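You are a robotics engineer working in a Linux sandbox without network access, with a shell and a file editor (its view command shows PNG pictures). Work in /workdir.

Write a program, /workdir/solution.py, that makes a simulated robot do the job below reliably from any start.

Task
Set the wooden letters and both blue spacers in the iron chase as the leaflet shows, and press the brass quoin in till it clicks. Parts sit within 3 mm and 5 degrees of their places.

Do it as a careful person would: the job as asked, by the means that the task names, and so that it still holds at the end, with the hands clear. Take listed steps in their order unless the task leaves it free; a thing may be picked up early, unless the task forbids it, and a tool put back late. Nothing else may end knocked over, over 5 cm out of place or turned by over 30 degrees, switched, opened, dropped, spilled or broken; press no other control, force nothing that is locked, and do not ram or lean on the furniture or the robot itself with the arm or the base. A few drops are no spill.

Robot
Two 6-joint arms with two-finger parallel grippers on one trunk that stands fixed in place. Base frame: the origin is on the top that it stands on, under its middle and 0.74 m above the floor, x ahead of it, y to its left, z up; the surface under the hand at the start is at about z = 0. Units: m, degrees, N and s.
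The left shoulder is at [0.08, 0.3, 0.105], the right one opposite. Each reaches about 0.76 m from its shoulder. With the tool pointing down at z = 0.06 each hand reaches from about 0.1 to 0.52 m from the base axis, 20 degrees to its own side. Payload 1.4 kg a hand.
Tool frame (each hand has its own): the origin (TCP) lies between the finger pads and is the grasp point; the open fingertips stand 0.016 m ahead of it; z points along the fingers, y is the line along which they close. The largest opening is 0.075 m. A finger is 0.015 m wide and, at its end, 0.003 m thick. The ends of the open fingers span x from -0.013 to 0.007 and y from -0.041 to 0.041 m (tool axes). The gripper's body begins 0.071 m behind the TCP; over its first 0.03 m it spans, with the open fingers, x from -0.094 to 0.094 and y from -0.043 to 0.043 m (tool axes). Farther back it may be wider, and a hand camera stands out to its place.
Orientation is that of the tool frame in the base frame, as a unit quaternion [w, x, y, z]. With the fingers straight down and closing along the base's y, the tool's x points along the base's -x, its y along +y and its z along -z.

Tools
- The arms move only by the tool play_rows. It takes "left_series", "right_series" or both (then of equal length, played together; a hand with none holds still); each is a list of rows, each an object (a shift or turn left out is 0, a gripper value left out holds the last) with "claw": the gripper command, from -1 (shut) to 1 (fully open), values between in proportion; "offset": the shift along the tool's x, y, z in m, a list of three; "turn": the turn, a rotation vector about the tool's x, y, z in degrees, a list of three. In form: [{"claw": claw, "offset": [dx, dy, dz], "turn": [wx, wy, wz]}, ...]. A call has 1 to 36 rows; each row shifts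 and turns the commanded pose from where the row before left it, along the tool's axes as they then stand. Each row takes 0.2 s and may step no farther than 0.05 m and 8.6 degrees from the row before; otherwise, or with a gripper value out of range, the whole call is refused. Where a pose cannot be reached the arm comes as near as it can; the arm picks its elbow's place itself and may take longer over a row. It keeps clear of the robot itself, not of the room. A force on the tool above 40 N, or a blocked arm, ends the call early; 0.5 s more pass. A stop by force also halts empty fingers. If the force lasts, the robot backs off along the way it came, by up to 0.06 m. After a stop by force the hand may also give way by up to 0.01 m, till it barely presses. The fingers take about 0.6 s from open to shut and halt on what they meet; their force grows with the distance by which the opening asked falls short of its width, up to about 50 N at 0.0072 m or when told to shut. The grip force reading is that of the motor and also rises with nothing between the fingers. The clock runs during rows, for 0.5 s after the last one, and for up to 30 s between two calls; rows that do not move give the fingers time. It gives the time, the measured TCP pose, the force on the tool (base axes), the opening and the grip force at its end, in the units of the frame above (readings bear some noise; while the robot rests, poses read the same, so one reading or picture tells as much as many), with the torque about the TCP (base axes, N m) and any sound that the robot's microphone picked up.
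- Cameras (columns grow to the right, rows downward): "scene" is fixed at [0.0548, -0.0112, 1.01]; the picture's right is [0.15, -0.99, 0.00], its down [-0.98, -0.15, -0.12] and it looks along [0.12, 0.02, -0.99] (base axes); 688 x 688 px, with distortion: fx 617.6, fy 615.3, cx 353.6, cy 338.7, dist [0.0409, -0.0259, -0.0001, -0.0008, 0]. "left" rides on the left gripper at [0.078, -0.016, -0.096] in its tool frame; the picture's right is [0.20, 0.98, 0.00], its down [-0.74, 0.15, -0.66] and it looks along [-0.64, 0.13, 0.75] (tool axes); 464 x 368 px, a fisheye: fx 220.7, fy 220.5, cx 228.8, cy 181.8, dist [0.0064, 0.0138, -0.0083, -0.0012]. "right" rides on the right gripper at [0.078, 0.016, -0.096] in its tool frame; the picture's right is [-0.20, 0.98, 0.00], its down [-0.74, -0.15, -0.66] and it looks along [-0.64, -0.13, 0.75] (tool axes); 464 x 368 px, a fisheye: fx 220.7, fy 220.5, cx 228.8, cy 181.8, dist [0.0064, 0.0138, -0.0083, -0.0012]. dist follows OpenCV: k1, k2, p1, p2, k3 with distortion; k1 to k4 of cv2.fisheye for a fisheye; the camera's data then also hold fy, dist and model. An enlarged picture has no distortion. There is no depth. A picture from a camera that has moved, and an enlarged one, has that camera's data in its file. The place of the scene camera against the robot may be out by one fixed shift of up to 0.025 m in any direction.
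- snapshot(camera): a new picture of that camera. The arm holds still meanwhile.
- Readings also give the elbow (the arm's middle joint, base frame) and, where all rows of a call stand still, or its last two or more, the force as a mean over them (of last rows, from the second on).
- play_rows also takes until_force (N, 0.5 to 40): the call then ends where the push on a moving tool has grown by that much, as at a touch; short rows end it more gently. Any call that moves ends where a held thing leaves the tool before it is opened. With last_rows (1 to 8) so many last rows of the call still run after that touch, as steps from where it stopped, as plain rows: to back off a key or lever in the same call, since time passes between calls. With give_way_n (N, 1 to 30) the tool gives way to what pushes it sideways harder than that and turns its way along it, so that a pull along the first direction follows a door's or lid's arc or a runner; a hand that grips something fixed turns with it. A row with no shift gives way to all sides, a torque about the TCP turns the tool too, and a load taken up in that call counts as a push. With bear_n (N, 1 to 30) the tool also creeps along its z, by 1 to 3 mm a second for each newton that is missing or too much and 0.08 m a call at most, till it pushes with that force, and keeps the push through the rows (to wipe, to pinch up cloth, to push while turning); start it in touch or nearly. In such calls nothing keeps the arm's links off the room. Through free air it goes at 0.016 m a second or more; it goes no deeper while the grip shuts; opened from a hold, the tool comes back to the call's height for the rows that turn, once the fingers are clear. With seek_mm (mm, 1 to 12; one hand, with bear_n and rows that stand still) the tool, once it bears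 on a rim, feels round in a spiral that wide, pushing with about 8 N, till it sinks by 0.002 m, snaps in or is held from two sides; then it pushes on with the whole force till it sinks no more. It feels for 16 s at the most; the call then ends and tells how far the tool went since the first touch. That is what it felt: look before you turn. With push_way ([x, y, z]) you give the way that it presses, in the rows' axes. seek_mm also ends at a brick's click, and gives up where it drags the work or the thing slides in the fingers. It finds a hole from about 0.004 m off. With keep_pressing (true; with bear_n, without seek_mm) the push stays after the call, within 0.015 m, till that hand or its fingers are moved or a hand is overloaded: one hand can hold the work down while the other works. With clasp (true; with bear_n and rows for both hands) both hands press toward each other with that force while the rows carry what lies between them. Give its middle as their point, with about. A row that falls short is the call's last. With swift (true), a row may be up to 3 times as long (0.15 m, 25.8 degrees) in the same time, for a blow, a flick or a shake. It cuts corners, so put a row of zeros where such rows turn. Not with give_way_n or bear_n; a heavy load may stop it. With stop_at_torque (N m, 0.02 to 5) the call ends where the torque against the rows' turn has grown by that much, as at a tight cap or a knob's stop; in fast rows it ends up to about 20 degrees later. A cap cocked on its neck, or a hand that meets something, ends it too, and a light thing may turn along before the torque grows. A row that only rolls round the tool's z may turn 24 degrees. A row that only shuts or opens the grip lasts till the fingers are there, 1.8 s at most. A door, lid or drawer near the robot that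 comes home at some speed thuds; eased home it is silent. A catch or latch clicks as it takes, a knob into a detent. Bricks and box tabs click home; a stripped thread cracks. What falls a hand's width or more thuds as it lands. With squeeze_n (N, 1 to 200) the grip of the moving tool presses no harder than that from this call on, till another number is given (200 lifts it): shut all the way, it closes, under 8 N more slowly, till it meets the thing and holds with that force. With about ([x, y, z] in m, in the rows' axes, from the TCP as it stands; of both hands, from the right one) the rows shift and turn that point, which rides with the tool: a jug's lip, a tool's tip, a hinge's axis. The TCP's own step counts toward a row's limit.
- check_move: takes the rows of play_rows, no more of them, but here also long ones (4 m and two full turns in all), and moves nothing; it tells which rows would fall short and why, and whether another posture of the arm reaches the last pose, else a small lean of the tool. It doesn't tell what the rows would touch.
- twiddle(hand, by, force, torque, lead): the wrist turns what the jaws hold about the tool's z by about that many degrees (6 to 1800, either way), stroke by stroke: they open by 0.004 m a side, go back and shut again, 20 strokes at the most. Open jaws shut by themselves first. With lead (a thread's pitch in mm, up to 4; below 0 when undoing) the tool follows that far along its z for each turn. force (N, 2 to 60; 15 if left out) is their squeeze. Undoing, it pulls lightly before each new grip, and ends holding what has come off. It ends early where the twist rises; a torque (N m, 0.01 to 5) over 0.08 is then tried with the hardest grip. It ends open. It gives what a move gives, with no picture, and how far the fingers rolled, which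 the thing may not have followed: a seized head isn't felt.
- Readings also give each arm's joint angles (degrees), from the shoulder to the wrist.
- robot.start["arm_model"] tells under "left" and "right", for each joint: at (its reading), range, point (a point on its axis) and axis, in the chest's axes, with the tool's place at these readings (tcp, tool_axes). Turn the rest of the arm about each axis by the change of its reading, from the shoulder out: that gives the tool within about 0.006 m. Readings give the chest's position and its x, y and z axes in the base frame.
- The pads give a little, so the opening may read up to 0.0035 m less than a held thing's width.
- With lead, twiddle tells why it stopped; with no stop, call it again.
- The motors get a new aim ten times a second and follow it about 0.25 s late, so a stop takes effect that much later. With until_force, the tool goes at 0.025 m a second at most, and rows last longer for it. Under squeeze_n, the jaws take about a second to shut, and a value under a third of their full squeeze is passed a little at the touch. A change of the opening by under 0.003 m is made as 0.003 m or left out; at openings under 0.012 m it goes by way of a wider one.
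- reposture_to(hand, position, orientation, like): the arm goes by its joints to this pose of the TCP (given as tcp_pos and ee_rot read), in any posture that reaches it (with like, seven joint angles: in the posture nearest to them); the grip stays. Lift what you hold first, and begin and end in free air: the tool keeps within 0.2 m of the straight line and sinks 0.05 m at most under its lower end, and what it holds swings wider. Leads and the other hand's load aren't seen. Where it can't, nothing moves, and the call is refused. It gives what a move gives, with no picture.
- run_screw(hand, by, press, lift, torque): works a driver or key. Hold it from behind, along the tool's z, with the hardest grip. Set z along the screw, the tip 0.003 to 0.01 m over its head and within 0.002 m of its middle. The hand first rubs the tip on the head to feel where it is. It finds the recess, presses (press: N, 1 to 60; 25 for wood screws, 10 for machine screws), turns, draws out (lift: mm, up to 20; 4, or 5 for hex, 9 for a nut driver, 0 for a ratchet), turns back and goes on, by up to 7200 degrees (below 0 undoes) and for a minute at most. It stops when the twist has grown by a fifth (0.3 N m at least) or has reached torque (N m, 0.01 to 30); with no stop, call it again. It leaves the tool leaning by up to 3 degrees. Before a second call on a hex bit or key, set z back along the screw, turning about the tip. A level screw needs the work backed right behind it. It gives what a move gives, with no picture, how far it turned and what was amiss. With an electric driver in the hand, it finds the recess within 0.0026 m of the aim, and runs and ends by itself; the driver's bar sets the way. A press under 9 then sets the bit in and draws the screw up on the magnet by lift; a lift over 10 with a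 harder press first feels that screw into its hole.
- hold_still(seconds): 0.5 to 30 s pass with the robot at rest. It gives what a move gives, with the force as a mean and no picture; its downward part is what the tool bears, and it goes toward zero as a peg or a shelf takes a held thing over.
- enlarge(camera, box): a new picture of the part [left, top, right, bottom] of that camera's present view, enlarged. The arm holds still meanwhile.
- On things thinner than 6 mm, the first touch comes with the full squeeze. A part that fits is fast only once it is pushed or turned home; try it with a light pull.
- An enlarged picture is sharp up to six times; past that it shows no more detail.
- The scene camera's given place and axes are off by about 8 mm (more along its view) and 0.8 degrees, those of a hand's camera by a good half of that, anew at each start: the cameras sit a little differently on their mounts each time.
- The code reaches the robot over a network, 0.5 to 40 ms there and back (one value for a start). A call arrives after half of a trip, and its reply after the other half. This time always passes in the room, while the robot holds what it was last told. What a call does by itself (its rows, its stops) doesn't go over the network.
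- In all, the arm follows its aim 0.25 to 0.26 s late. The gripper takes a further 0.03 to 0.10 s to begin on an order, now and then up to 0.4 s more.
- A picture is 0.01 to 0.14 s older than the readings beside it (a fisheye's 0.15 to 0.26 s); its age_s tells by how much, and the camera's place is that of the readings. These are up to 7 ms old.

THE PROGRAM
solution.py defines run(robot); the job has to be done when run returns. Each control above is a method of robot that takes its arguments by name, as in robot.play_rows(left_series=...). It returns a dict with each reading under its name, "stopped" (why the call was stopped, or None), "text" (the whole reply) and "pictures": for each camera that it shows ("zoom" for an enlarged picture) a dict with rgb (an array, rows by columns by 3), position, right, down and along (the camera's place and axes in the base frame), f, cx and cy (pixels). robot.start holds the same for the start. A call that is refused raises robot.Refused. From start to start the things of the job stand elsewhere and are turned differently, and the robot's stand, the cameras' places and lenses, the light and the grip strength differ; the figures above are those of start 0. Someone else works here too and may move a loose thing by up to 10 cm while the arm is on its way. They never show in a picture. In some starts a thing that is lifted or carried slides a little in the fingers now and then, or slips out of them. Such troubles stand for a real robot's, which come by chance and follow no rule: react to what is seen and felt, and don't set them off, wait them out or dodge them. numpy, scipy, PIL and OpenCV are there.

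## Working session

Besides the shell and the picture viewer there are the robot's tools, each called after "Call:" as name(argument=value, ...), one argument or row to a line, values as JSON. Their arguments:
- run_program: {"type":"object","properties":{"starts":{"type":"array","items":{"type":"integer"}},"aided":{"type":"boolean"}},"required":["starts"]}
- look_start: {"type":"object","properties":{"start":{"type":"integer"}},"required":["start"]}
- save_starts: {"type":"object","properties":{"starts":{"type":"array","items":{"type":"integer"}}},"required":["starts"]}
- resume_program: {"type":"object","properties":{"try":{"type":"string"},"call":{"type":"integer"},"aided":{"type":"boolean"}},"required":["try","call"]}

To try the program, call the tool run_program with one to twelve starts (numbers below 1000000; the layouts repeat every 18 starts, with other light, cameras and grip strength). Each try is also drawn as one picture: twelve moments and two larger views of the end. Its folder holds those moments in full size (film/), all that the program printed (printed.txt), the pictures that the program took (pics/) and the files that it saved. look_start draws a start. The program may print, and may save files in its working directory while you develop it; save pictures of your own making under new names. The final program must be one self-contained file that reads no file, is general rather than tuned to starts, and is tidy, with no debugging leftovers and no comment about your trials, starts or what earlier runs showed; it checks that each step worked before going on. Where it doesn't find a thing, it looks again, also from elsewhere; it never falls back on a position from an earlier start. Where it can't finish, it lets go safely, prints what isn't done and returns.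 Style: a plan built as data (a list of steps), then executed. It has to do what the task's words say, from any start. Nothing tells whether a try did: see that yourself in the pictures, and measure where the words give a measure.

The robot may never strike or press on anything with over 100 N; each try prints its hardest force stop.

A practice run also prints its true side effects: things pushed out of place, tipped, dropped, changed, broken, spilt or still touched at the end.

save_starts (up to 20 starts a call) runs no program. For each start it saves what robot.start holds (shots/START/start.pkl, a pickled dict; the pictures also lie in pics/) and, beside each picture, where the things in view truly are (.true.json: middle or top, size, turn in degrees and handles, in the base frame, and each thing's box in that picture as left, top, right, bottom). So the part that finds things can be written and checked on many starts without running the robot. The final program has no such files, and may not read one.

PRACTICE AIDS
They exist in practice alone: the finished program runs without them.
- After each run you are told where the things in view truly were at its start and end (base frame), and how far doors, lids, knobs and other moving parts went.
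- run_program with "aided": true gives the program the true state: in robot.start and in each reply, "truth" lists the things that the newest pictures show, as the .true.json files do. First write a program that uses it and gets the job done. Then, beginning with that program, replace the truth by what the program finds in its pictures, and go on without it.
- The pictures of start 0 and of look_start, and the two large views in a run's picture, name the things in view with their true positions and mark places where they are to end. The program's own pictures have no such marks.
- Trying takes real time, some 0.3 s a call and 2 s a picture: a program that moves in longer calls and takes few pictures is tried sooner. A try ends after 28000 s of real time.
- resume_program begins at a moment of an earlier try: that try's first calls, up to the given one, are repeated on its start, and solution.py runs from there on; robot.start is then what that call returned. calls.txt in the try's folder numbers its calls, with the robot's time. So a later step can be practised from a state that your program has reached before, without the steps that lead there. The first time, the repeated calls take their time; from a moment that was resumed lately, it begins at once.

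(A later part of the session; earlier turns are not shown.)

```bash
cd /workdir && ls -la . src dev runs && cat src/a_geometry.py && cat src/b_shapes.py
```

```text
.:
total 40
drwxr-xr-x  8 agent agent 4096 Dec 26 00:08 .
drwxr-xr-x 22 root  root  4096 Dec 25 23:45 ..
drwxr-xr-x  2 agent agent 4096 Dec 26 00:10 dev
drwxr-xr-x  2 agent agent 4096 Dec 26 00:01 pics
drwxr-xr-x 14 agent agent 4096 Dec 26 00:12 runs
drwxr-xr-x 20 agent agent 4096 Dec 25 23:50 shots
-rw-r--r--  1 agent agent 5558 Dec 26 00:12 solution.py
drwxr-xr-x  2 agent agent 4096 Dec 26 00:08 src
drwxr-xr-x  3 agent agent 4096 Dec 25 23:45 start0

dev:
total 153240
drwxr-xr-x 2 agent agent     4096 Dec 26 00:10 .
drwxr-xr-x 8 agent agent     4096 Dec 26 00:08 ..
-rw-r--r-- 1 agent agent     2689 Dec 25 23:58 base.py
-rw-r--r-- 1 agent agent 65097466 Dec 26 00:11 bundle.pkl
-rw-r--r-- 1 agent agent     4822 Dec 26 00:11 bundle.py
-rw-r--r-- 1 agent agent      304 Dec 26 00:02 cal.pkl
-rw-r--r-- 1 agent agent 91769262 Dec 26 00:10 data.pkl
-rw-r--r-- 1 agent agent     1174 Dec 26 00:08 lib.py
-rw-r--r-- 1 agent agent     2377 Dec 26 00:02 meas1.py
-rw-r--r-- 1 agent agent     2874 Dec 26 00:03 meas2.py
-rw-r--r-- 1 agent agent     1946 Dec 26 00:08 t1.py
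-rw-r--r-- 1 agent agent      572 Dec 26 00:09 t2.py
-rw-r--r-- 1 agent agent     1115 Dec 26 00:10 t3.py

runs:
total 56
drwxr-xr-x 14 agent agent 4096 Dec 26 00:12 .
drwxr-xr-x  8 agent agent 4096 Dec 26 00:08 ..
drwxr-xr-x  3 agent agent 4096 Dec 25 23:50 002_start1
drwxr-xr-x  4 agent agent 4096 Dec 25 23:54 003_start1
drwxr-xr-x  4 agent agent 4096 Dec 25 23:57 004_start0
drwxr-xr-x  4 agent agent 4096 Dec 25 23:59 005_start0
drwxr-xr-x  4 agent agent 4096 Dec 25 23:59 005_start3
drwxr-xr-x  4 agent agent 4096 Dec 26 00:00 006_start0
drwxr-xr-x  4 agent agent 4096 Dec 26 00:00 006_start3
drwxr-xr-x  4 agent agent 4096 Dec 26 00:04 007_start3
drwxr-xr-x  4 agent agent 4096 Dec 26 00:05 008_start3
drwxr-xr-x  4 agent agent 4096 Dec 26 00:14 009_start13
drwxr-xr-x  4 agent agent 4096 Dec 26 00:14 009_start15
drwxr-xr-x  4 agent agent 4096 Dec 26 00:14 009_start6

src:
total 28
drwxr-xr-x 2 agent agent 4096 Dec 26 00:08 .
drwxr-xr-x 8 agent agent 4096 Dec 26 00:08 ..
-rw-r--r-- 1 agent agent 1466 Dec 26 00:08 a_geometry.py
-rw-r--r-- 1 agent agent 6969 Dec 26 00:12 b_shapes.py
-rw-r--r-- 1 agent agent 7922 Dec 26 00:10 c_vision.py
"""Sets FRAGILE in the iron chase, as the leaflet shows, and locks it with the quoin."""
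from dataclasses import dataclass

import cv2
import numpy as np
from scipy.spatial.transform import Rotation

MM = 0.001
DEG = np.pi / 180


# ------------------------------------------------------------------ poses

def pose(position=(0, 0, 0), turn=(0, 0, 0)):
    """A 4 x 4 pose from a position and a rotation vector or matrix."""
    turn = np.asarray(turn, float)
    T = np.eye(4)
    T[:3, :3] = turn if turn.ndim == 2 else cv2.Rodrigues(turn)[0]
    T[:3, 3] = position
    return T


def flat(x, y, yaw, z=0.0):
    return pose((x, y, z), (0, 0, yaw))


def nudge(v):
    """The pose of six numbers: a shift, then a rotation vector."""
    return pose(v[:3], v[3:6])


def inv(T):
    return pose(-T[:3, :3].T @ T[:3, 3], T[:3, :3].T)


def apply(T, points):
    return np.asarray(points, float) @ T[:3, :3].T + T[:3, 3]


def rotvec(R):
    return Rotation.from_matrix(R[:3, :3]).as_rotvec()


def gap(A, B):
    """Shift and turn from pose A to pose B, along the axes they are given in."""
    return np.r_[B[:3, 3] - A[:3, 3], rotvec(B[:3, :3] @ A[:3, :3].T)]


def yaw_of(T):
    return np.arctan2(T[1, 0] - T[0, 1], T[0, 0] + T[1, 1])


def raised(T, height):
    return pose((0, 0, height)) @ T


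def wrap(angle):
    return (angle + np.pi) % (2 * np.pi) - np.pi


def spread(*sigmas):
    return np.diag(np.square(np.hstack(sigmas)))


norm = np.linalg.norm


# ------------------------------------------------------------------ what the things look like

LIGHT, RED, WARM = range(3)                  # the colour cues that edges are sought in
LENGTH, BODY, RELIEF = 36 * MM, 20 * MM, 2.8 * MM
CHASE_HALF = np.array([120.9, 30.3]) * MM    # outside, half length and half width
WELL_HALF = np.array([108.9, 18.3]) * MM     # inside
FLOOR, RIM = 4 * MM, 15.4 * MM               # heights over the table
TIP = 16 * MM                                # fingertips ahead of the TCP

# Outlines of the mirrored letters in mm, x and y in turn; a second list is a hole.
GLYPHS = {
    "E": [[-8.3, 15.4, -8.3, 10.5, 4.4, 10.5, 4.4, 2.7, -7.4, 2.7, -7.4, -2.3, 4.4, -2.3,
           4.4, -10.5, -9.1, -10.5, -9.1, -15.4, 9.1, -15.4, 9.1, 15.4]],
    "L": [[8.1, 15.4, 3.5, 15.4, 3.5, -10.5, -8.1, -10.5, -8.1, -15.4, 8.1, -15.4]],
    "I": [[-3.4, 15.4, -3.4, -15.4, 3.4, -15.4, 3.4, 15.4]],
    "G": [[-2.3, 15.4, -5.0, 14.8, -8.2, 13.0, -10.1, 10.7, -11.3, 7.8, -6.9, 6.1, -4.7, 9.2,
           -2.2, 10.4, 1.0, 10.5, 3.9, 9.1, 5.9, 6.3, 6.7, 3.5, 6.9, -1.9, 6.1, -5.7, 4.4, -8.6,
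           2.0, -10.2, -1.6, -10.6, -4.3, -10.0, -7.2, -8.1, -7.2, -3.8, -1.5, -3.8, -1.5, 0.7,
           -11.9, 0.7, -11.9, -10.2, -10.1, -12.1, -6.3, -14.3, -2.8, -15.3, 1.3, -15.4,
           3.8, -14.9, 7.4, -12.9, 9.8, -9.8, 10.9, -7.3, 11.7, -3.4, 11.9, 0.3, 11.3, 6.1,
           9.1, 10.9, 7.0, 13.1, 4.4, 14.6, 1.0, 15.4]],
    "A": [[-3.1, 15.4, -12.8, -15.4, -7.5, -15.4, -5.1, -7.6, 5.1, -7.6, 7.5, -15.4,
           12.8, -15.4, 3.1, 15.4], [0.0, 10.2, 3.7, -2.6, -3.7, -2.6]],
    "R": [[-5.7, 14.5, -8.7, 11.8, -9.7, 9.1, -10.0, 6.2, -9.6, 3.1, -7.4, -0.9, -4.8, -2.6,
           -11.0, -15.4, -5.5, -15.4, -0.1, -3.7, 5.9, -3.7, 5.9, -15.4, 10.7, -15.4, 10.7, 15.4,
           -2.8, 15.4], [-4.2, 9.1, -1.4, 10.5, 5.8, 10.5, 5.8, 1.3, -1.5, 1.3, -3.4, 2.0,
                         -4.7, 3.7, -5.0, 6.5]],
    "F": [[-7.4, 15.4, -7.4, 10.5, 3.1, 10.5, 3.1, 0.9, -7.1, 0.9, -7.1, -4.1, 3.1, -4.1,
           3.1, -15.4, 7.4, -15.4, 7.4, 15.4]],
}
WIDTHS = {"spacer": 22.0, "E": 21.7, "L": 19.7, "I": 11.8, "G": 27.2, "A": 29.4, "R": 25.2, "F": 18.3,
          "quoin": 20.0}


class Edges:
    """Points on edges. Each row: place, step along the edge, the normals of its two faces,
    the way out of the shape, a cue and that cue's contrast (inside less outside)."""

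    def __init__(self, rows):
        self.rows = np.asarray(rows, float).reshape(-1, 17)
        self.at, self.step, self.face_a, self.face_b, self.out = np.split(self.rows[:, :15], 5, 1)
        self.cue, self.contrast = self.rows[:, 15].astype(int), self.rows[:, 16]

    def __len__(self):
        return len(self.rows)

    def __getitem__(self, which):
        return Edges(self.rows[which])

    def moved(self, T):
        rows = self.rows.copy()
        rows[:, :15] = (rows[:, :15].reshape(-1, 3) @ T[:3, :3].T).reshape(-1, 15)
        rows[:, :3] += T[:3, 3]
        return Edges(rows)


def joined(edge_sets):
    return Edges(np.vstack([np.empty((0, 17))] + [e.rows for e in edge_sets]))


def line_edges(a, b, face_a, face_b, out, look, pitch):
    count = max(1, round(norm(b - a) / pitch))
    step = (b - a) / count
    return Edges([np.r_[a + (i + 0.5) * step, step, face_a, face_b, out, look] for i in range(count)])


def painted_edges(outline, z, look, pitch=1.5 * MM):
    """A level outline that runs anticlockwise round the paint."""
    corners = np.c_[outline, np.full(len(outline), z)]
    up = np.array([0.0, 0.0, 1.0])
    return joined(line_edges(a, b, up, up, np.cross(b - a, up) / norm(b - a), look, pitch)
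                  for a, b in zip(corners, np.roll(corners, -1, 0)))


def box_edges(low, high, look, pitch=2 * MM):
    ends, axes, sets = np.array([low, high], float), np.eye(3), []
    for k in range(3):
        i, j = (k + 1) % 3, (k + 2) % 3
        for side_i, side_j in np.ndindex(2, 2):
            a, b = ends.copy()
            a[[i, j]] = b[[i, j]] = ends[side_i, i], ends[side_j, j]
            face_a, face_b = axes[i] * (2 * side_i - 1), axes[j] * (2 * side_j - 1)
            sets.append(line_edges(a, b, face_a, face_b, face_a + face_b, look, pitch))
    return joined(sets)


def box_solid(low, high):
    """A convex solid is a list of planes (outward normal, distance)."""
    return np.c_[np.vstack([np.eye(3), -np.eye(3)]), np.r_[high, -np.asarray(low)]]


def solid_moved(solid, T, grown=0.0):
    normals = solid[:, :3] @ T[:3, :3].T
    return np.c_[normals, solid[:, 3] + normals @ T[:3, 3] + grown]


def rectangle(half_x, half_y):
    return np.array([[-1, -1], [1, -1], [1, 1], [-1, 1]]) * [half_x, half_y]


@dataclass
class Shape:
    edges: Edges
    solids: list


def part_shape(kind):
    """A part's frame stands in the middle of its foot; y points to the top of the letter."""
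    half = np.array([WIDTHS[kind] * MM, LENGTH]) / 2 - 0.2 * MM     # the edges are rounded
    low, high = (*-half, 0), (*half, BODY)
    look = {"spacer": (WARM, -0.5), "quoin": (WARM, 0.4)}.get(kind, (WARM, 0.2))
    sets = [box_edges(low, high, look)]
    if kind == "quoin":
        sets.append(painted_edges(rectangle(0.8 * MM, 16 * MM), BODY, (LIGHT, -0.4)))
    for outline in GLYPHS.get(kind, []):
        sets.append(painted_edges(np.reshape(outline, (-1, 2)) * MM, BODY + RELIEF, (RED, 0.3)))
    return Shape(joined(sets), [box_solid(low, high)])


def chase_shape():
    """The chase's frame stands in its middle; x runs from the first spacer to the quoin.
    Its foot is left out, as that is lost in its shadow."""
    (a, b), (c, d), iron = CHASE_HALF, WELL_HALF, (LIGHT, -0.4)
    lug = (a - 5 * MM, -12 * MM, 0), (a + 22 * MM, 12 * MM, 5.2 * MM)
    circle = np.linspace(0, 2 * np.pi, 12, endpoint=False)
    bolt = np.c_[np.cos(circle), np.sin(circle)] * 4.4 * MM + [a + 12 * MM, 0]
    sets = [box_edges((-a, -b, 0), (a, b, RIM), iron, 3 * MM),
            painted_edges(rectangle(a, b), RIM, (WARM, -0.12), 6 * MM),
            painted_edges(rectangle(c + 1.2 * MM, d + 1.2 * MM), RIM, (LIGHT, -0.15), 4 * MM)]
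    solids = [box_solid((-a, -b, 0), (a, b, FLOOR))]
    for T in np.eye(4), flat(0, 0, np.pi):
        sets += [box_edges(*lug, iron).moved(T), painted_edges(bolt, 8.2 * MM, (LIGHT, 0.4)).moved(T)]
        solids += [solid_moved(box_solid(*box), T)
                   for box in (lug, ((-a, d, 0), (a, b, RIM)), ((c, -b, 0), (a, b, RIM)))]
    edges = joined(sets)
    return Shape(edges[edges.at[:, 2] > 5 * MM], solids)


SHAPES = {kind: part_shape(kind) for kind in WIDTHS} | {"chase": chase_shape()}


def finger_solids(opening):
    """Both fingers, in the tool frame."""
    planes = np.array([[0, -1, 0, 0], [0, 0, 1, 0], [1, 0, 0.03, 7 * MM],
                       [-1, 0, 0.85, 5 * MM], [0, 1, 0.36, 3 * MM]])
    planes /= norm(planes[:, :3], axis=1, keepdims=True)
    return [solid_moved(planes * [1, side, 1, 1], pose((0, side * opening / 2, TIP))) for side in (1, -1)]
```

```bash
cd /workdir && cat src/c_vision.py && cat dev/lib.py && cat dev/base.py && cat dev/t1.py && cat solution.py
```

```text
# ------------------------------------------------------------------ fitting shapes to pictures

def sample(image, uv):
    """The image's values at pixel positions of any shape (..., 2)."""
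    points = uv.reshape(-1, 2).astype(np.float32)
    padded = np.zeros((-(-len(points) // 1024) * 1024, 2), np.float32)
    padded[:len(points)] = points
    values = cv2.remap(image, padded.reshape(-1, 1024, 2), None, cv2.INTER_LINEAR,
                       borderMode=cv2.BORDER_REPLICATE)
    return values.reshape(len(padded), -1)[:len(points)].reshape(*uv.shape[:-1], -1)


class View:
    """One picture, with its lens and its colour cues."""

    def __init__(self, picture):
        self.picture = picture
        self.rgb = np.ascontiguousarray(picture["rgb"])
        self.size = np.array(self.rgb.shape[1::-1])
        self.f = np.array([picture["f"], picture.get("fy", picture["f"])])
        self.centre = np.array([picture["cx"], picture["cy"]])
        axes = np.column_stack([picture[axis] for axis in ("right", "down", "along")])
        self.given = pose(picture["position"], Rotation.from_matrix(axes).as_matrix())
        soft = cv2.GaussianBlur(self.rgb.astype(np.float32), (0, 0), 0.7) + 12
        r, g, b = np.log(soft).transpose(2, 0, 1)
        grey = soft.mean(2)
        self.cues = np.dstack([grey / cv2.GaussianBlur(grey, (0, 0), 12), r - 1.6 * g + 0.6 * b, r - b])
        self.slopes = {}

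    def project(self, points):
        """Pixels of points in the camera's frame."""
        xy, z = points[:, :2], np.maximum(points[:, 2:], 1e-4)
        model, k = self.picture.get("model"), self.picture.get("dist")
        if model == "fisheye":
            r = np.maximum(norm(xy, axis=1, keepdims=True), 1e-9)
            angle = np.arctan2(r, z)
            xy = xy / r * angle * np.polyval([*k[::-1], 1], angle ** 2)
        elif model:
            xy = cv2.projectPoints(np.c_[xy, z], np.zeros(3), np.zeros(3), np.eye(3), np.array(k))[0][:, 0]
        else:
            xy = xy / z
        return xy * self.f + self.centre

    def covers(self, points, margin=4):
        uv = self.project(points)
        return (((uv > margin) & (uv < self.size - 1 - margin)).all(1)
                & (points[:, 2] > 0.52 * norm(points, axis=1)))

    def slope(self, blur):
        """Steps in each cue across columns and rows, as seen under a blur."""
        if blur not in self.slopes:
            soft = cv2.GaussianBlur(self.cues, (0, 0), blur)
            self.slopes[blur] = [np.dstack(np.gradient(soft[..., cue])[::-1]) * np.float32(2.5 * blur + 1)
                                 for cue in range(3)]
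        return self.slopes[blur]


def hidden(points, eye, solids):
    """Which of the points have one of the solids between them and the eye."""
    blocked = np.zeros(len(points), bool)
    for solid in solids:
        rate = (points - eye) @ solid[:, :3].T
        t = (solid[:, 3] - solid[:, :3] @ eye) / np.where(np.abs(rate) < 1e-12, 1e-12, rate)
        enter = np.where(rate < 0, t, 0).max(1)
        blocked |= enter < np.where(rate < 0, 1, t).min(1, initial=1)
    return blocked


def in_sight(view, edges, camera, solids):
    """Which edge points are paint or silhouette that the camera can see."""
    eye = camera[:3, 3]
    ray = eye - edges.at
    ray /= norm(ray, axis=1, keepdims=True)
    a, b = (edges.face_a * ray).sum(1), (edges.face_b * ray).sum(1)
    painted = (edges.face_a == edges.face_b).all(1)
    seen = np.where(painted, a > 0.25, a * b < 0) & view.covers(apply(inv(camera), edges.at))
    beside = edges.at[seen] + edges.out[seen] * 0.7 * MM + ray[seen] * MM
    seen[seen] = ~hidden(beside, eye, solids)
    return seen


@dataclass
class Fit:
    x: np.ndarray           # the numbers that were sought
    cov: np.ndarray
    match: np.ndarray       # for each edge point, how well it lies on an edge of the picture
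    weight: np.ndarray

    def quality(self, which=slice(None)):
        return (self.match[which] @ self.weight[which]) / max(self.weight[which].sum(), 1e-6)


def linearised(view, edges, place, x):
    """Pixels of the edge points, their outward normals, weights and change with each number."""
    T = place(x)
    uv = view.project(apply(T, edges.at))
    along = view.project(apply(T, edges.at + edges.step)) - uv
    length = np.maximum(norm(along, axis=1), 1e-6)
    normal = along[:, ::-1] * [1, -1] / length[:, None]
    outward = view.project(apply(T, edges.at + edges.out * 1e-4)) - uv
    normal *= np.sign((normal * outward).sum(1))[:, None]
    change = np.stack([(view.project(apply(place(x + d), edges.at)) - uv) / 1e-5
                       for d in np.eye(len(x)) * 1e-5], 2)
    return uv, normal, np.minimum(length / 3, 1), change


def search(view, edges, place, cov, count=1500):
    """Finds the edges from far off: ever tighter random guesses on an ever sharper picture."""
    rng = np.random.default_rng(0)
    edges = edges[rng.permutation(len(edges))[:220]]
    x, scatter, information = np.zeros(len(cov)), cov * 1.5, np.linalg.inv(cov)
    for _ in range(9):
        uv, normal, weight, change = linearised(view, edges, place, x)
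        across = np.einsum("nu,nuk->nk", normal, change)
        doubt = np.sqrt(np.einsum("nk,kl,nl->n", across, scatter, across).mean())
        if doubt < 1.2:
            break
        slope = view.slope(int(np.clip(2 ** round(np.log2(doubt / 3)), 1, 8)))
        steps = rng.multivariate_normal(x * 0, scatter, count, check_valid="ignore")
        steps[0] = 0
        score = np.zeros(count)
        for cue in np.unique(edges.cue):
            k = edges.cue == cue
            found = sample(slope[cue], uv[k] + np.moveaxis(change[k] @ steps.T, 2, 0))
            step = -(found * normal[k]).sum(2) / edges.contrast[k]
            score += np.clip(step, -0.2, 1) @ weight[k] / weight.sum()
        guesses = x + steps
        score -= 0.004 * np.einsum("gk,kl,gl->g", guesses, information, guesses)
        best = guesses[np.argsort(-score)[:count // 50]]
        x = best[0]
        scatter = (best - x).T @ (best - x) / len(best) * 0.7 + 0.03 * scatter
    return x


def fit(view, edges, place, cov, x=None):
    """Fits the numbers x, whose prior is (0, cov), so that the edges lie on those of the picture.
    place(x) takes the edges into the camera's frame."""
    if len(edges) < 8:
        return Fit(np.zeros(len(cov)), cov, np.zeros(len(edges)), np.zeros(len(edges)))
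    x = search(view, edges, place, cov) if x is None else np.array(x, float)
    prior, each = np.linalg.inv(cov), np.arange(len(edges))
    for reach in 6, 4, 3, 2, 1.5, 1.5:
        uv, normal, weight, change = linearised(view, edges, place, x)
        offsets = np.arange(-2 * reach - 2, 2 * reach + 2.5) / 2
        profile = sample(view.cues, uv[:, None] + normal[:, None] * offsets[:, None])[each, :, edges.cue]
        step = (profile[:, :-4] - profile[:, 4:]) * 1.5 / edges.contrast[:, None]
        offsets = offsets[2:-2]
        peak = (step[:, 1:-1] >= step[:, :-2]) & (step[:, 1:-1] > step[:, 2:])
        appeal = peak * np.clip(step[:, 1:-1], 0, 2) * np.exp(-(offsets[1:-1] / reach) ** 2)
        k = appeal.argmax(1) + 1
        before, top, after = step[each, k - 1], step[each, k], step[each, k + 1]
        found = offsets[k] + np.clip(0.25 * (after - before) / np.maximum(2 * top - before - after, 1e-6), -1, 1)
        strength = np.clip((top - 0.25) / 0.5, 0, 1) * (appeal.max(1) > 0)
        across = np.einsum("nu,nuk->nk", normal, change)
        dx = x * 0
        for _ in range(4):
            match = strength / (1 + ((found - across @ dx) / (0.5 * reach)) ** 2) ** 2
            weighted = across.T * (match * weight)
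            information = weighted @ across + prior
            dx = np.linalg.solve(information, weighted @ found - prior @ x)
        x = x + dx
    return Fit(x, np.linalg.inv(information), strength * (np.abs(found - across @ dx) < 1.0), weight)

import glob,pickle,time,sys
for f in sorted(glob.glob('/workdir/src/[a-y]_*.py')): exec(compile(open(f).read(),f,'exec'))
np.set_printoptions(precision=2,suppress=True,linewidth=170)
def draw(view,edges,T,match=None,scale=2,im=None):
    if im is None: im=cv2.resize(view.rgb,None,fx=scale,fy=scale,interpolation=cv2.INTER_CUBIC)
    if len(edges)==0: return im
    uv=(view.project(apply(T,edges.at))+0.5)*scale-0.5
    for i,p in enumerate(uv):
        col=(0,255,255) if match is None else (0,255,0) if match[i]>0.5 else (255,0,255)
        if np.abs(p).max()<1e4: cv2.circle(im,(int(p[0]*8),int(p[1]*8)),8,col,-1,cv2.LINE_AA,3)
    return im
def sheet(ims,cols,name='pics/a.png',size=None):
    if size: ims=[cv2.resize(i,size,interpolation=cv2.INTER_AREA) for i in ims]
    ims=list(ims)+[ims[0]*0]*(-len(ims)%cols)
    cv2.imwrite(name,np.vstack([np.hstack(ims[i:i+cols]) for i in range(0,len(ims),cols)])[...,::-1])
def kind_of(name): return 'spacer' if 'spacer' in name else 'quoin' if 'quoin' in name else name[7].upper() if 'letter' in name else None
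def rpose(r,h):
    q=r[h+'_ee_rot']; return pose(r[h+'_tcp_pos'],Rotation.from_quat([*q[1:],q[0]]).as_matrix())
import numpy as np, cv2, pickle, time
from scipy.spatial.transform import Rotation as Rot
def pose(r,h):
    q=r[h+'_ee_rot']; return np.array(r[h+'_tcp_pos']), Rot.from_quat([q[1],q[2],q[3],q[0]]).as_matrix()
def down(yaw):
    return Rot.from_euler('z',yaw,degrees=True).as_matrix()@np.diag([-1.,1,-1])
def rows(p0,R0,p1,R1,claw=None,step=0.03,ang=8.0,spin=None):
    rv=Rot.from_matrix(R0.T@R1).as_rotvec()
    n=int(max(1,np.ceil(np.linalg.norm(p1-p0)/step),np.ceil(np.degrees(np.linalg.norm(rv))/ang)))
    out=[];R=R0
    for i in range(n):
        d={'offset':(R.T@(p1-p0)/n).tolist(),'turn':np.degrees(rv/n).tolist()}
        if claw is not None:d['claw']=claw
        out.append(d);R=R@Rot.from_rotvec(rv/n).as_matrix()
    return out
def T_of(p,R):
    T=np.eye(4);T[:3,:3]=R;T[:3,3]=p;return T
class Kin:
    def __init__(s,start,h):
        m=start['arm_model'][h]; use=[0,1,3,4,5,6]; c=np.array(start['chest position'])
        s.at=np.radians(np.array(m['at'])[use]); s.lim=np.radians(np.array(m['range'])[use])
        s.pt=np.array(m['point'])[use]+c; s.ax=np.array(m['axis'])[use]; s.ax/=np.linalg.norm(s.ax,axis=1)[:,None]
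        s.T0=T_of(np.array(m['tcp'])+c,Rot.from_matrix(np.array(m['tool_axes']).T).as_matrix())
    def fk(s,q,jac=False):
        T=np.eye(4);J=np.zeros((6,6));P=[];A=[]
        for i in range(6):
            P.append(T[:3,:3]@s.pt[i]+T[:3,3]);A.append(T[:3,:3]@s.ax[i])
            R=cv2.Rodrigues(s.ax[i]*(q[i]-s.at[i]))[0]
            T=T@T_of(s.pt[i]-R@s.pt[i],R)
        T=T@s.T0
        if not jac: return T
        P=np.array(P);A=np.array(A)
        return T,np.vstack([np.cross(A,T[:3,3]-P).T,A.T])
    def ik(s,G,q):
        q=np.array(q,float)
        for _ in range(60):
            T,J=s.fk(q,True)
            e=np.r_[G[:3,3]-T[:3,3],cv2.Rodrigues(G[:3,:3]@T[:3,:3].T)[0].ravel()]
            if np.abs(e).max()<1e-6:break
            d=np.linalg.solve(J.T@J+1e-5*np.eye(6),J.T@e); q+=d*min(1,0.4/np.abs(d).max())
        return q,np.abs(e).max()
def joints(r,h): return np.radians(np.array(r[h+'_joint angles'])[[0,1,3,4,5,6]])
def cam_axes(c): return np.array([c['right'],c['down'],c['along']])
def project(c,P):
    X=(np.atleast_2d(P)-c['position'])@cam_axes(c).T
    x,y=X[:,0]/X[:,2],X[:,1]/X[:,2]
    m=c.get('model')
    if m=='fisheye':
        r=np.hypot(X[:,0],X[:,1]);th=np.arctan2(r,X[:,2]);k=c['dist'];t2=th*th
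        d=th*(1+t2*(k[0]+t2*(k[1]+t2*(k[2]+t2*k[3]))))/np.maximum(r,1e-9);x,y=X[:,0]*d,X[:,1]*d
    elif m:
        k1,k2,p1,p2,k3=c['dist'];r2=x*x+y*y;g=1+r2*(k1+r2*(k2+r2*k3))
        x,y=x*g+2*p1*x*y+p2*(r2+2*x*x),y*g+p1*(r2+2*y*y)+2*p2*x*y
    return np.c_[c['f']*x+c['cx'],c.get('fy',c['f'])*y+c['cy']]
exec(open('dev/lib.py').read())
cal=pickle.load(open('dev/cal.pkl','rb'));data=[];ims=[]
for run in('006_start0','006_start3'):
    log=pickle.load(open(f'runs/{run}/log.pkl','rb'));things=[];c=cal[run]
    def scam(v): return pose(v.given[:3,3]+c[:3],pose(turn=c[3:])[:3,:3]@v.given[:3,:3])
    for t,r in log:
        if t[0]=='block' or t=='chase':
            v=View(r['pictures']['zoom']);C=scam(v)
            if t=='chase':k='chase';T=flat(0.275,0.029,-90*DEG)
            else:k=kind_of(t[1]['name']);T=flat(*t[1]['centre'][:2],t[1]['yaw']*DEG)
            S=SHAPES[k];e=S.edges[in_sight(v,S.edges,inv(T)@C,S.solids)]
            t0=time.time();F=fit(v,e,lambda x:inv(C)@T@flat(*x),spread(3*MM,3*MM,2*DEG))
            print(k,F.x*[1000,1000,57.3],round(F.quality(),2),len(e),round(time.time()-t0,2));things.append((k,T@flat(*F.x)))
            data.append((run,'scene',v.picture,C,things,None))
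        if t=='move':last=r
        if t in('snap','hzoom'):
            h=last['hand'];v=View(list(r['pictures'].values())[0]);tool=rpose(last,h)
            if t=='snap':C=v.given;x=None
            for it in range(2):
                solids=[solid_moved(s,T) for k,T in things for s in SHAPES[k].solids]+[solid_moved(s,C@inv(v.given)@tool,6*MM) for s in finger_solids(0.075)]
                E=joined(SHAPES[k].edges.moved(T) for k,T in things);E=E[norm(E.at-C[:3,3],axis=1)<0.33];e=E[in_sight(v,E,C,solids)]
                t0=time.time();F=fit(v,e,lambda x:inv(C@nudge(x)),spread([8*MM]*3,[3*DEG]*3),None if it==0 and t=='snap' else np.zeros(6))
                if t=='snap' or it==1:C=C@nudge(F.x)
            g=gap(v.given,C)
            print(t,h,g[:3]*1000,g[3:]/DEG,round(F.quality(),2),len(e),np.sqrt(np.diag(F.cov))*np.r_[[1000]*3,[57.3]*3])
            data.append((run,t,v.picture,C,things,last))
            if t=='snap':ims.append(draw(v,e,inv(C),F.match,1))
pickle.dump(data,open('dev/data.pkl','wb'))
sheet(ims[::4][:12],4)
import numpy as np, cv2, pickle, time
from scipy.spatial.transform import Rotation as Rot
def pose(r,h):
    q=r[h+'_ee_rot']; return np.array(r[h+'_tcp_pos']), Rot.from_quat([q[1],q[2],q[3],q[0]]).as_matrix()
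def down(yaw):
    return Rot.from_euler('z',yaw,degrees=True).as_matrix()@np.diag([-1.,1,-1])
def rows(p0,R0,p1,R1,claw=None,step=0.03,ang=8.0,spin=None):
    rv=Rot.from_matrix(R0.T@R1).as_rotvec()
    n=int(max(1,np.ceil(np.linalg.norm(p1-p0)/step),np.ceil(np.degrees(np.linalg.norm(rv))/ang)))
    out=[];R=R0
    for i in range(n):
        d={'offset':(R.T@(p1-p0)/n).tolist(),'turn':np.degrees(rv/n).tolist()}
        if claw is not None:d['claw']=claw
        out.append(d);R=R@Rot.from_rotvec(rv/n).as_matrix()
    return out
def T_of(p,R):
    T=np.eye(4);T[:3,:3]=R;T[:3,3]=p;return T
class Kin:
    def __init__(s,start,h):
        m=start['arm_model'][h]; use=[0,1,3,4,5,6]; c=np.array(start['chest position'])
        s.at=np.radians(np.array(m['at'])[use]); s.lim=np.radians(np.array(m['range'])[use])
        s.pt=np.array(m['point'])[use]+c; s.ax=np.array(m['axis'])[use]; s.ax/=np.linalg.norm(s.ax,axis=1)[:,None]
        s.T0=T_of(np.array(m['tcp'])+c,Rot.from_matrix(np.array(m['tool_axes']).T).as_matrix())
    def fk(s,q,jac=False):
        T=np.eye(4);J=np.zeros((6,6));P=[];A=[]
        for i in range(6):
            P.append(T[:3,:3]@s.pt[i]+T[:3,3]);A.append(T[:3,:3]@s.ax[i])
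            R=cv2.Rodrigues(s.ax[i]*(q[i]-s.at[i]))[0]
            T=T@T_of(s.pt[i]-R@s.pt[i],R)
        T=T@s.T0
        if not jac: return T
        P=np.array(P);A=np.array(A)
        return T,np.vstack([np.cross(A,T[:3,3]-P).T,A.T])
    def ik(s,G,q):
        q=np.array(q,float)
        for _ in range(60):
            T,J=s.fk(q,True)
            e=np.r_[G[:3,3]-T[:3,3],cv2.Rodrigues(G[:3,:3]@T[:3,:3].T)[0].ravel()]
            if np.abs(e).max()<1e-6:break
            d=np.linalg.solve(J.T@J+1e-5*np.eye(6),J.T@e); q+=d*min(1,0.4/np.abs(d).max())
        return q,np.abs(e).max()
def joints(r,h): return np.radians(np.array(r[h+'_joint angles'])[[0,1,3,4,5,6]])
def cam_axes(c): return np.array([c['right'],c['down'],c['along']])
def project(c,P):
    X=(np.atleast_2d(P)-c['position'])@cam_axes(c).T
    x,y=X[:,0]/X[:,2],X[:,1]/X[:,2]
    m=c.get('model')
    if m=='fisheye':
        r=np.hypot(X[:,0],X[:,1]);th=np.arctan2(r,X[:,2]);k=c['dist'];t2=th*th
        d=th*(1+t2*(k[0]+t2*(k[1]+t2*(k[2]+t2*k[3]))))/np.maximum(r,1e-9);x,y=X[:,0]*d,X[:,1]*d
    elif m:
        k1,k2,p1,p2,k3=c['dist'];r2=x*x+y*y;g=1+r2*(k1+r2*(k2+r2*k3))
        x,y=x*g+2*p1*x*y+p2*(r2+2*x*x),y*g+p1*(r2+2*y*y)+2*p2*x*y
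    return np.c_[c['f']*x+c['cx'],c.get('fy',c['f'])*y+c['cy']]
def quat(R):
    q=Rot.from_matrix(R).as_quat();return [q[3],q[0],q[1],q[2]]
def run(robot):
    log=[('start',robot.start)];rng=np.random.default_rng(1)
    K={h:Kin(robot.start,h) for h in('left','right')};cmd={}
    def rep(h,G):
        r=robot.reposture_to(hand=h,position=G[:3,3].tolist(),orientation=list(map(float,quat(G[:3,:3]))));cmd[h]=G
        r=robot.hold_still(seconds=0.6);r['cmd']=G;r['hand']=h;log.append(('move',r));return r
    def go(h,G,**k):
        C=cmd[h];r=robot.play_rows(**{h+'_series':rows(C[:3,3],C[:3,:3],G[:3,3],G[:3,:3],**k)+[{}]*3}); cmd[h]=G
        r['cmd']=G;r['hand']=h;log.append(('move',r)); return r
    park=lambda h:K[h].fk(np.radians([-65,10,85,75,90,0]))
    for h in K: rep(h,park(h))
    r=robot.snapshot(camera='scene');log.append(('scene',r));c=r['pictures']['scene']
    things=[t for t in r['truth'] if any(w in t['name'] for w in('letter','spacer','quoin'))]
    def zoom(cam,uv,half,tag):
        W,H=(688,688) if cam=='scene' else (464,368)
        u=int(np.clip(uv[0],half,W-half));v=int(np.clip(uv[1],half,H-half))
        log.append((tag,robot.enlarge(camera=cam,box=[u-half,v-half,u+half,v+half])))
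    for t in things: zoom('scene',project(c,t['centre'])[0],60,('block',t))
    g=cv2.cvtColor(c['rgb'],cv2.COLOR_RGB2GRAY)
    n,lab,st,cen=cv2.connectedComponentsWithStats((g<0.68*np.median(g[200:400,200:500])).astype(np.uint8))
    uv=project(c,[0.26,0,0])[0]; i=min((i for i in range(1,n) if st[i,4]>2000),key=lambda i:np.linalg.norm(cen[i]-uv))
    zoom('scene',cen[i],int(st[i,2]*0.62),'chase')
    for h,s in(('left',1),('right',-1)):
        rep(h,K[h].fk(np.radians([0,20,80,75,90,0])))
        for claw in(1,0.3,-0.4):
            r=robot.play_rows(**{h+'_series':[{'claw':claw}]});z=robot.enlarge(camera=h,box=[132,100,332,300]);z['r']=r;z['hand']=h;log.append(('own',z))
        n=0
        while n<20:
            p=np.array([rng.uniform(0.17,0.40),s*rng.uniform(-0.1,0.22),rng.uniform(0.075,0.1)]);a=np.degrees(np.arctan2(p[1]-0.3*s,p[0]-0.06));G=T_of(p,down(a+rng.uniform(-95,95)))
            q,e=K[h].ik(G,np.r_[np.radians(-a*s),K[h].at[1:]])
            if e>1e-5 or q[3]>np.radians(83):continue
            n+=1;rep(h,G);log.append(('snap',robot.snapshot(camera=h)))
            if n%2==0:
                G=G.copy();G[:3,3]+=[rng.normal()*0.005,rng.normal()*0.005,-0.015];go(h,G);log.append(('snap',robot.snapshot(camera=h)))
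        # joint steps
        G=T_of([0.28,0.05*s,0.085],down(-80*s));q0,e=K[h].ik(G,np.r_[0.9,K[h].at[1:]]);rep(h,G)
        for a in [0,2,4,3.5,3,2.5,2,1.75,1.5,1.25,1,0.75,0.5,0.25,0,-0.25,-0.5,-0.75,-1,-1.25,-1.5,-2,-3,-1,-0.5,0,0.25,0.5,0.75,1,1.5,2]:
            go(h,K[h].fk(q0+np.radians(a)*np.array([1,1,-1,1,1,1])));log[-1]=('step',log[-1][1])
        rep(h,K[h].fk(np.radians([0,20,80,75,90,0])));rep(h,park(h))
    pickle.dump(log,open('log.pkl','wb'))
```

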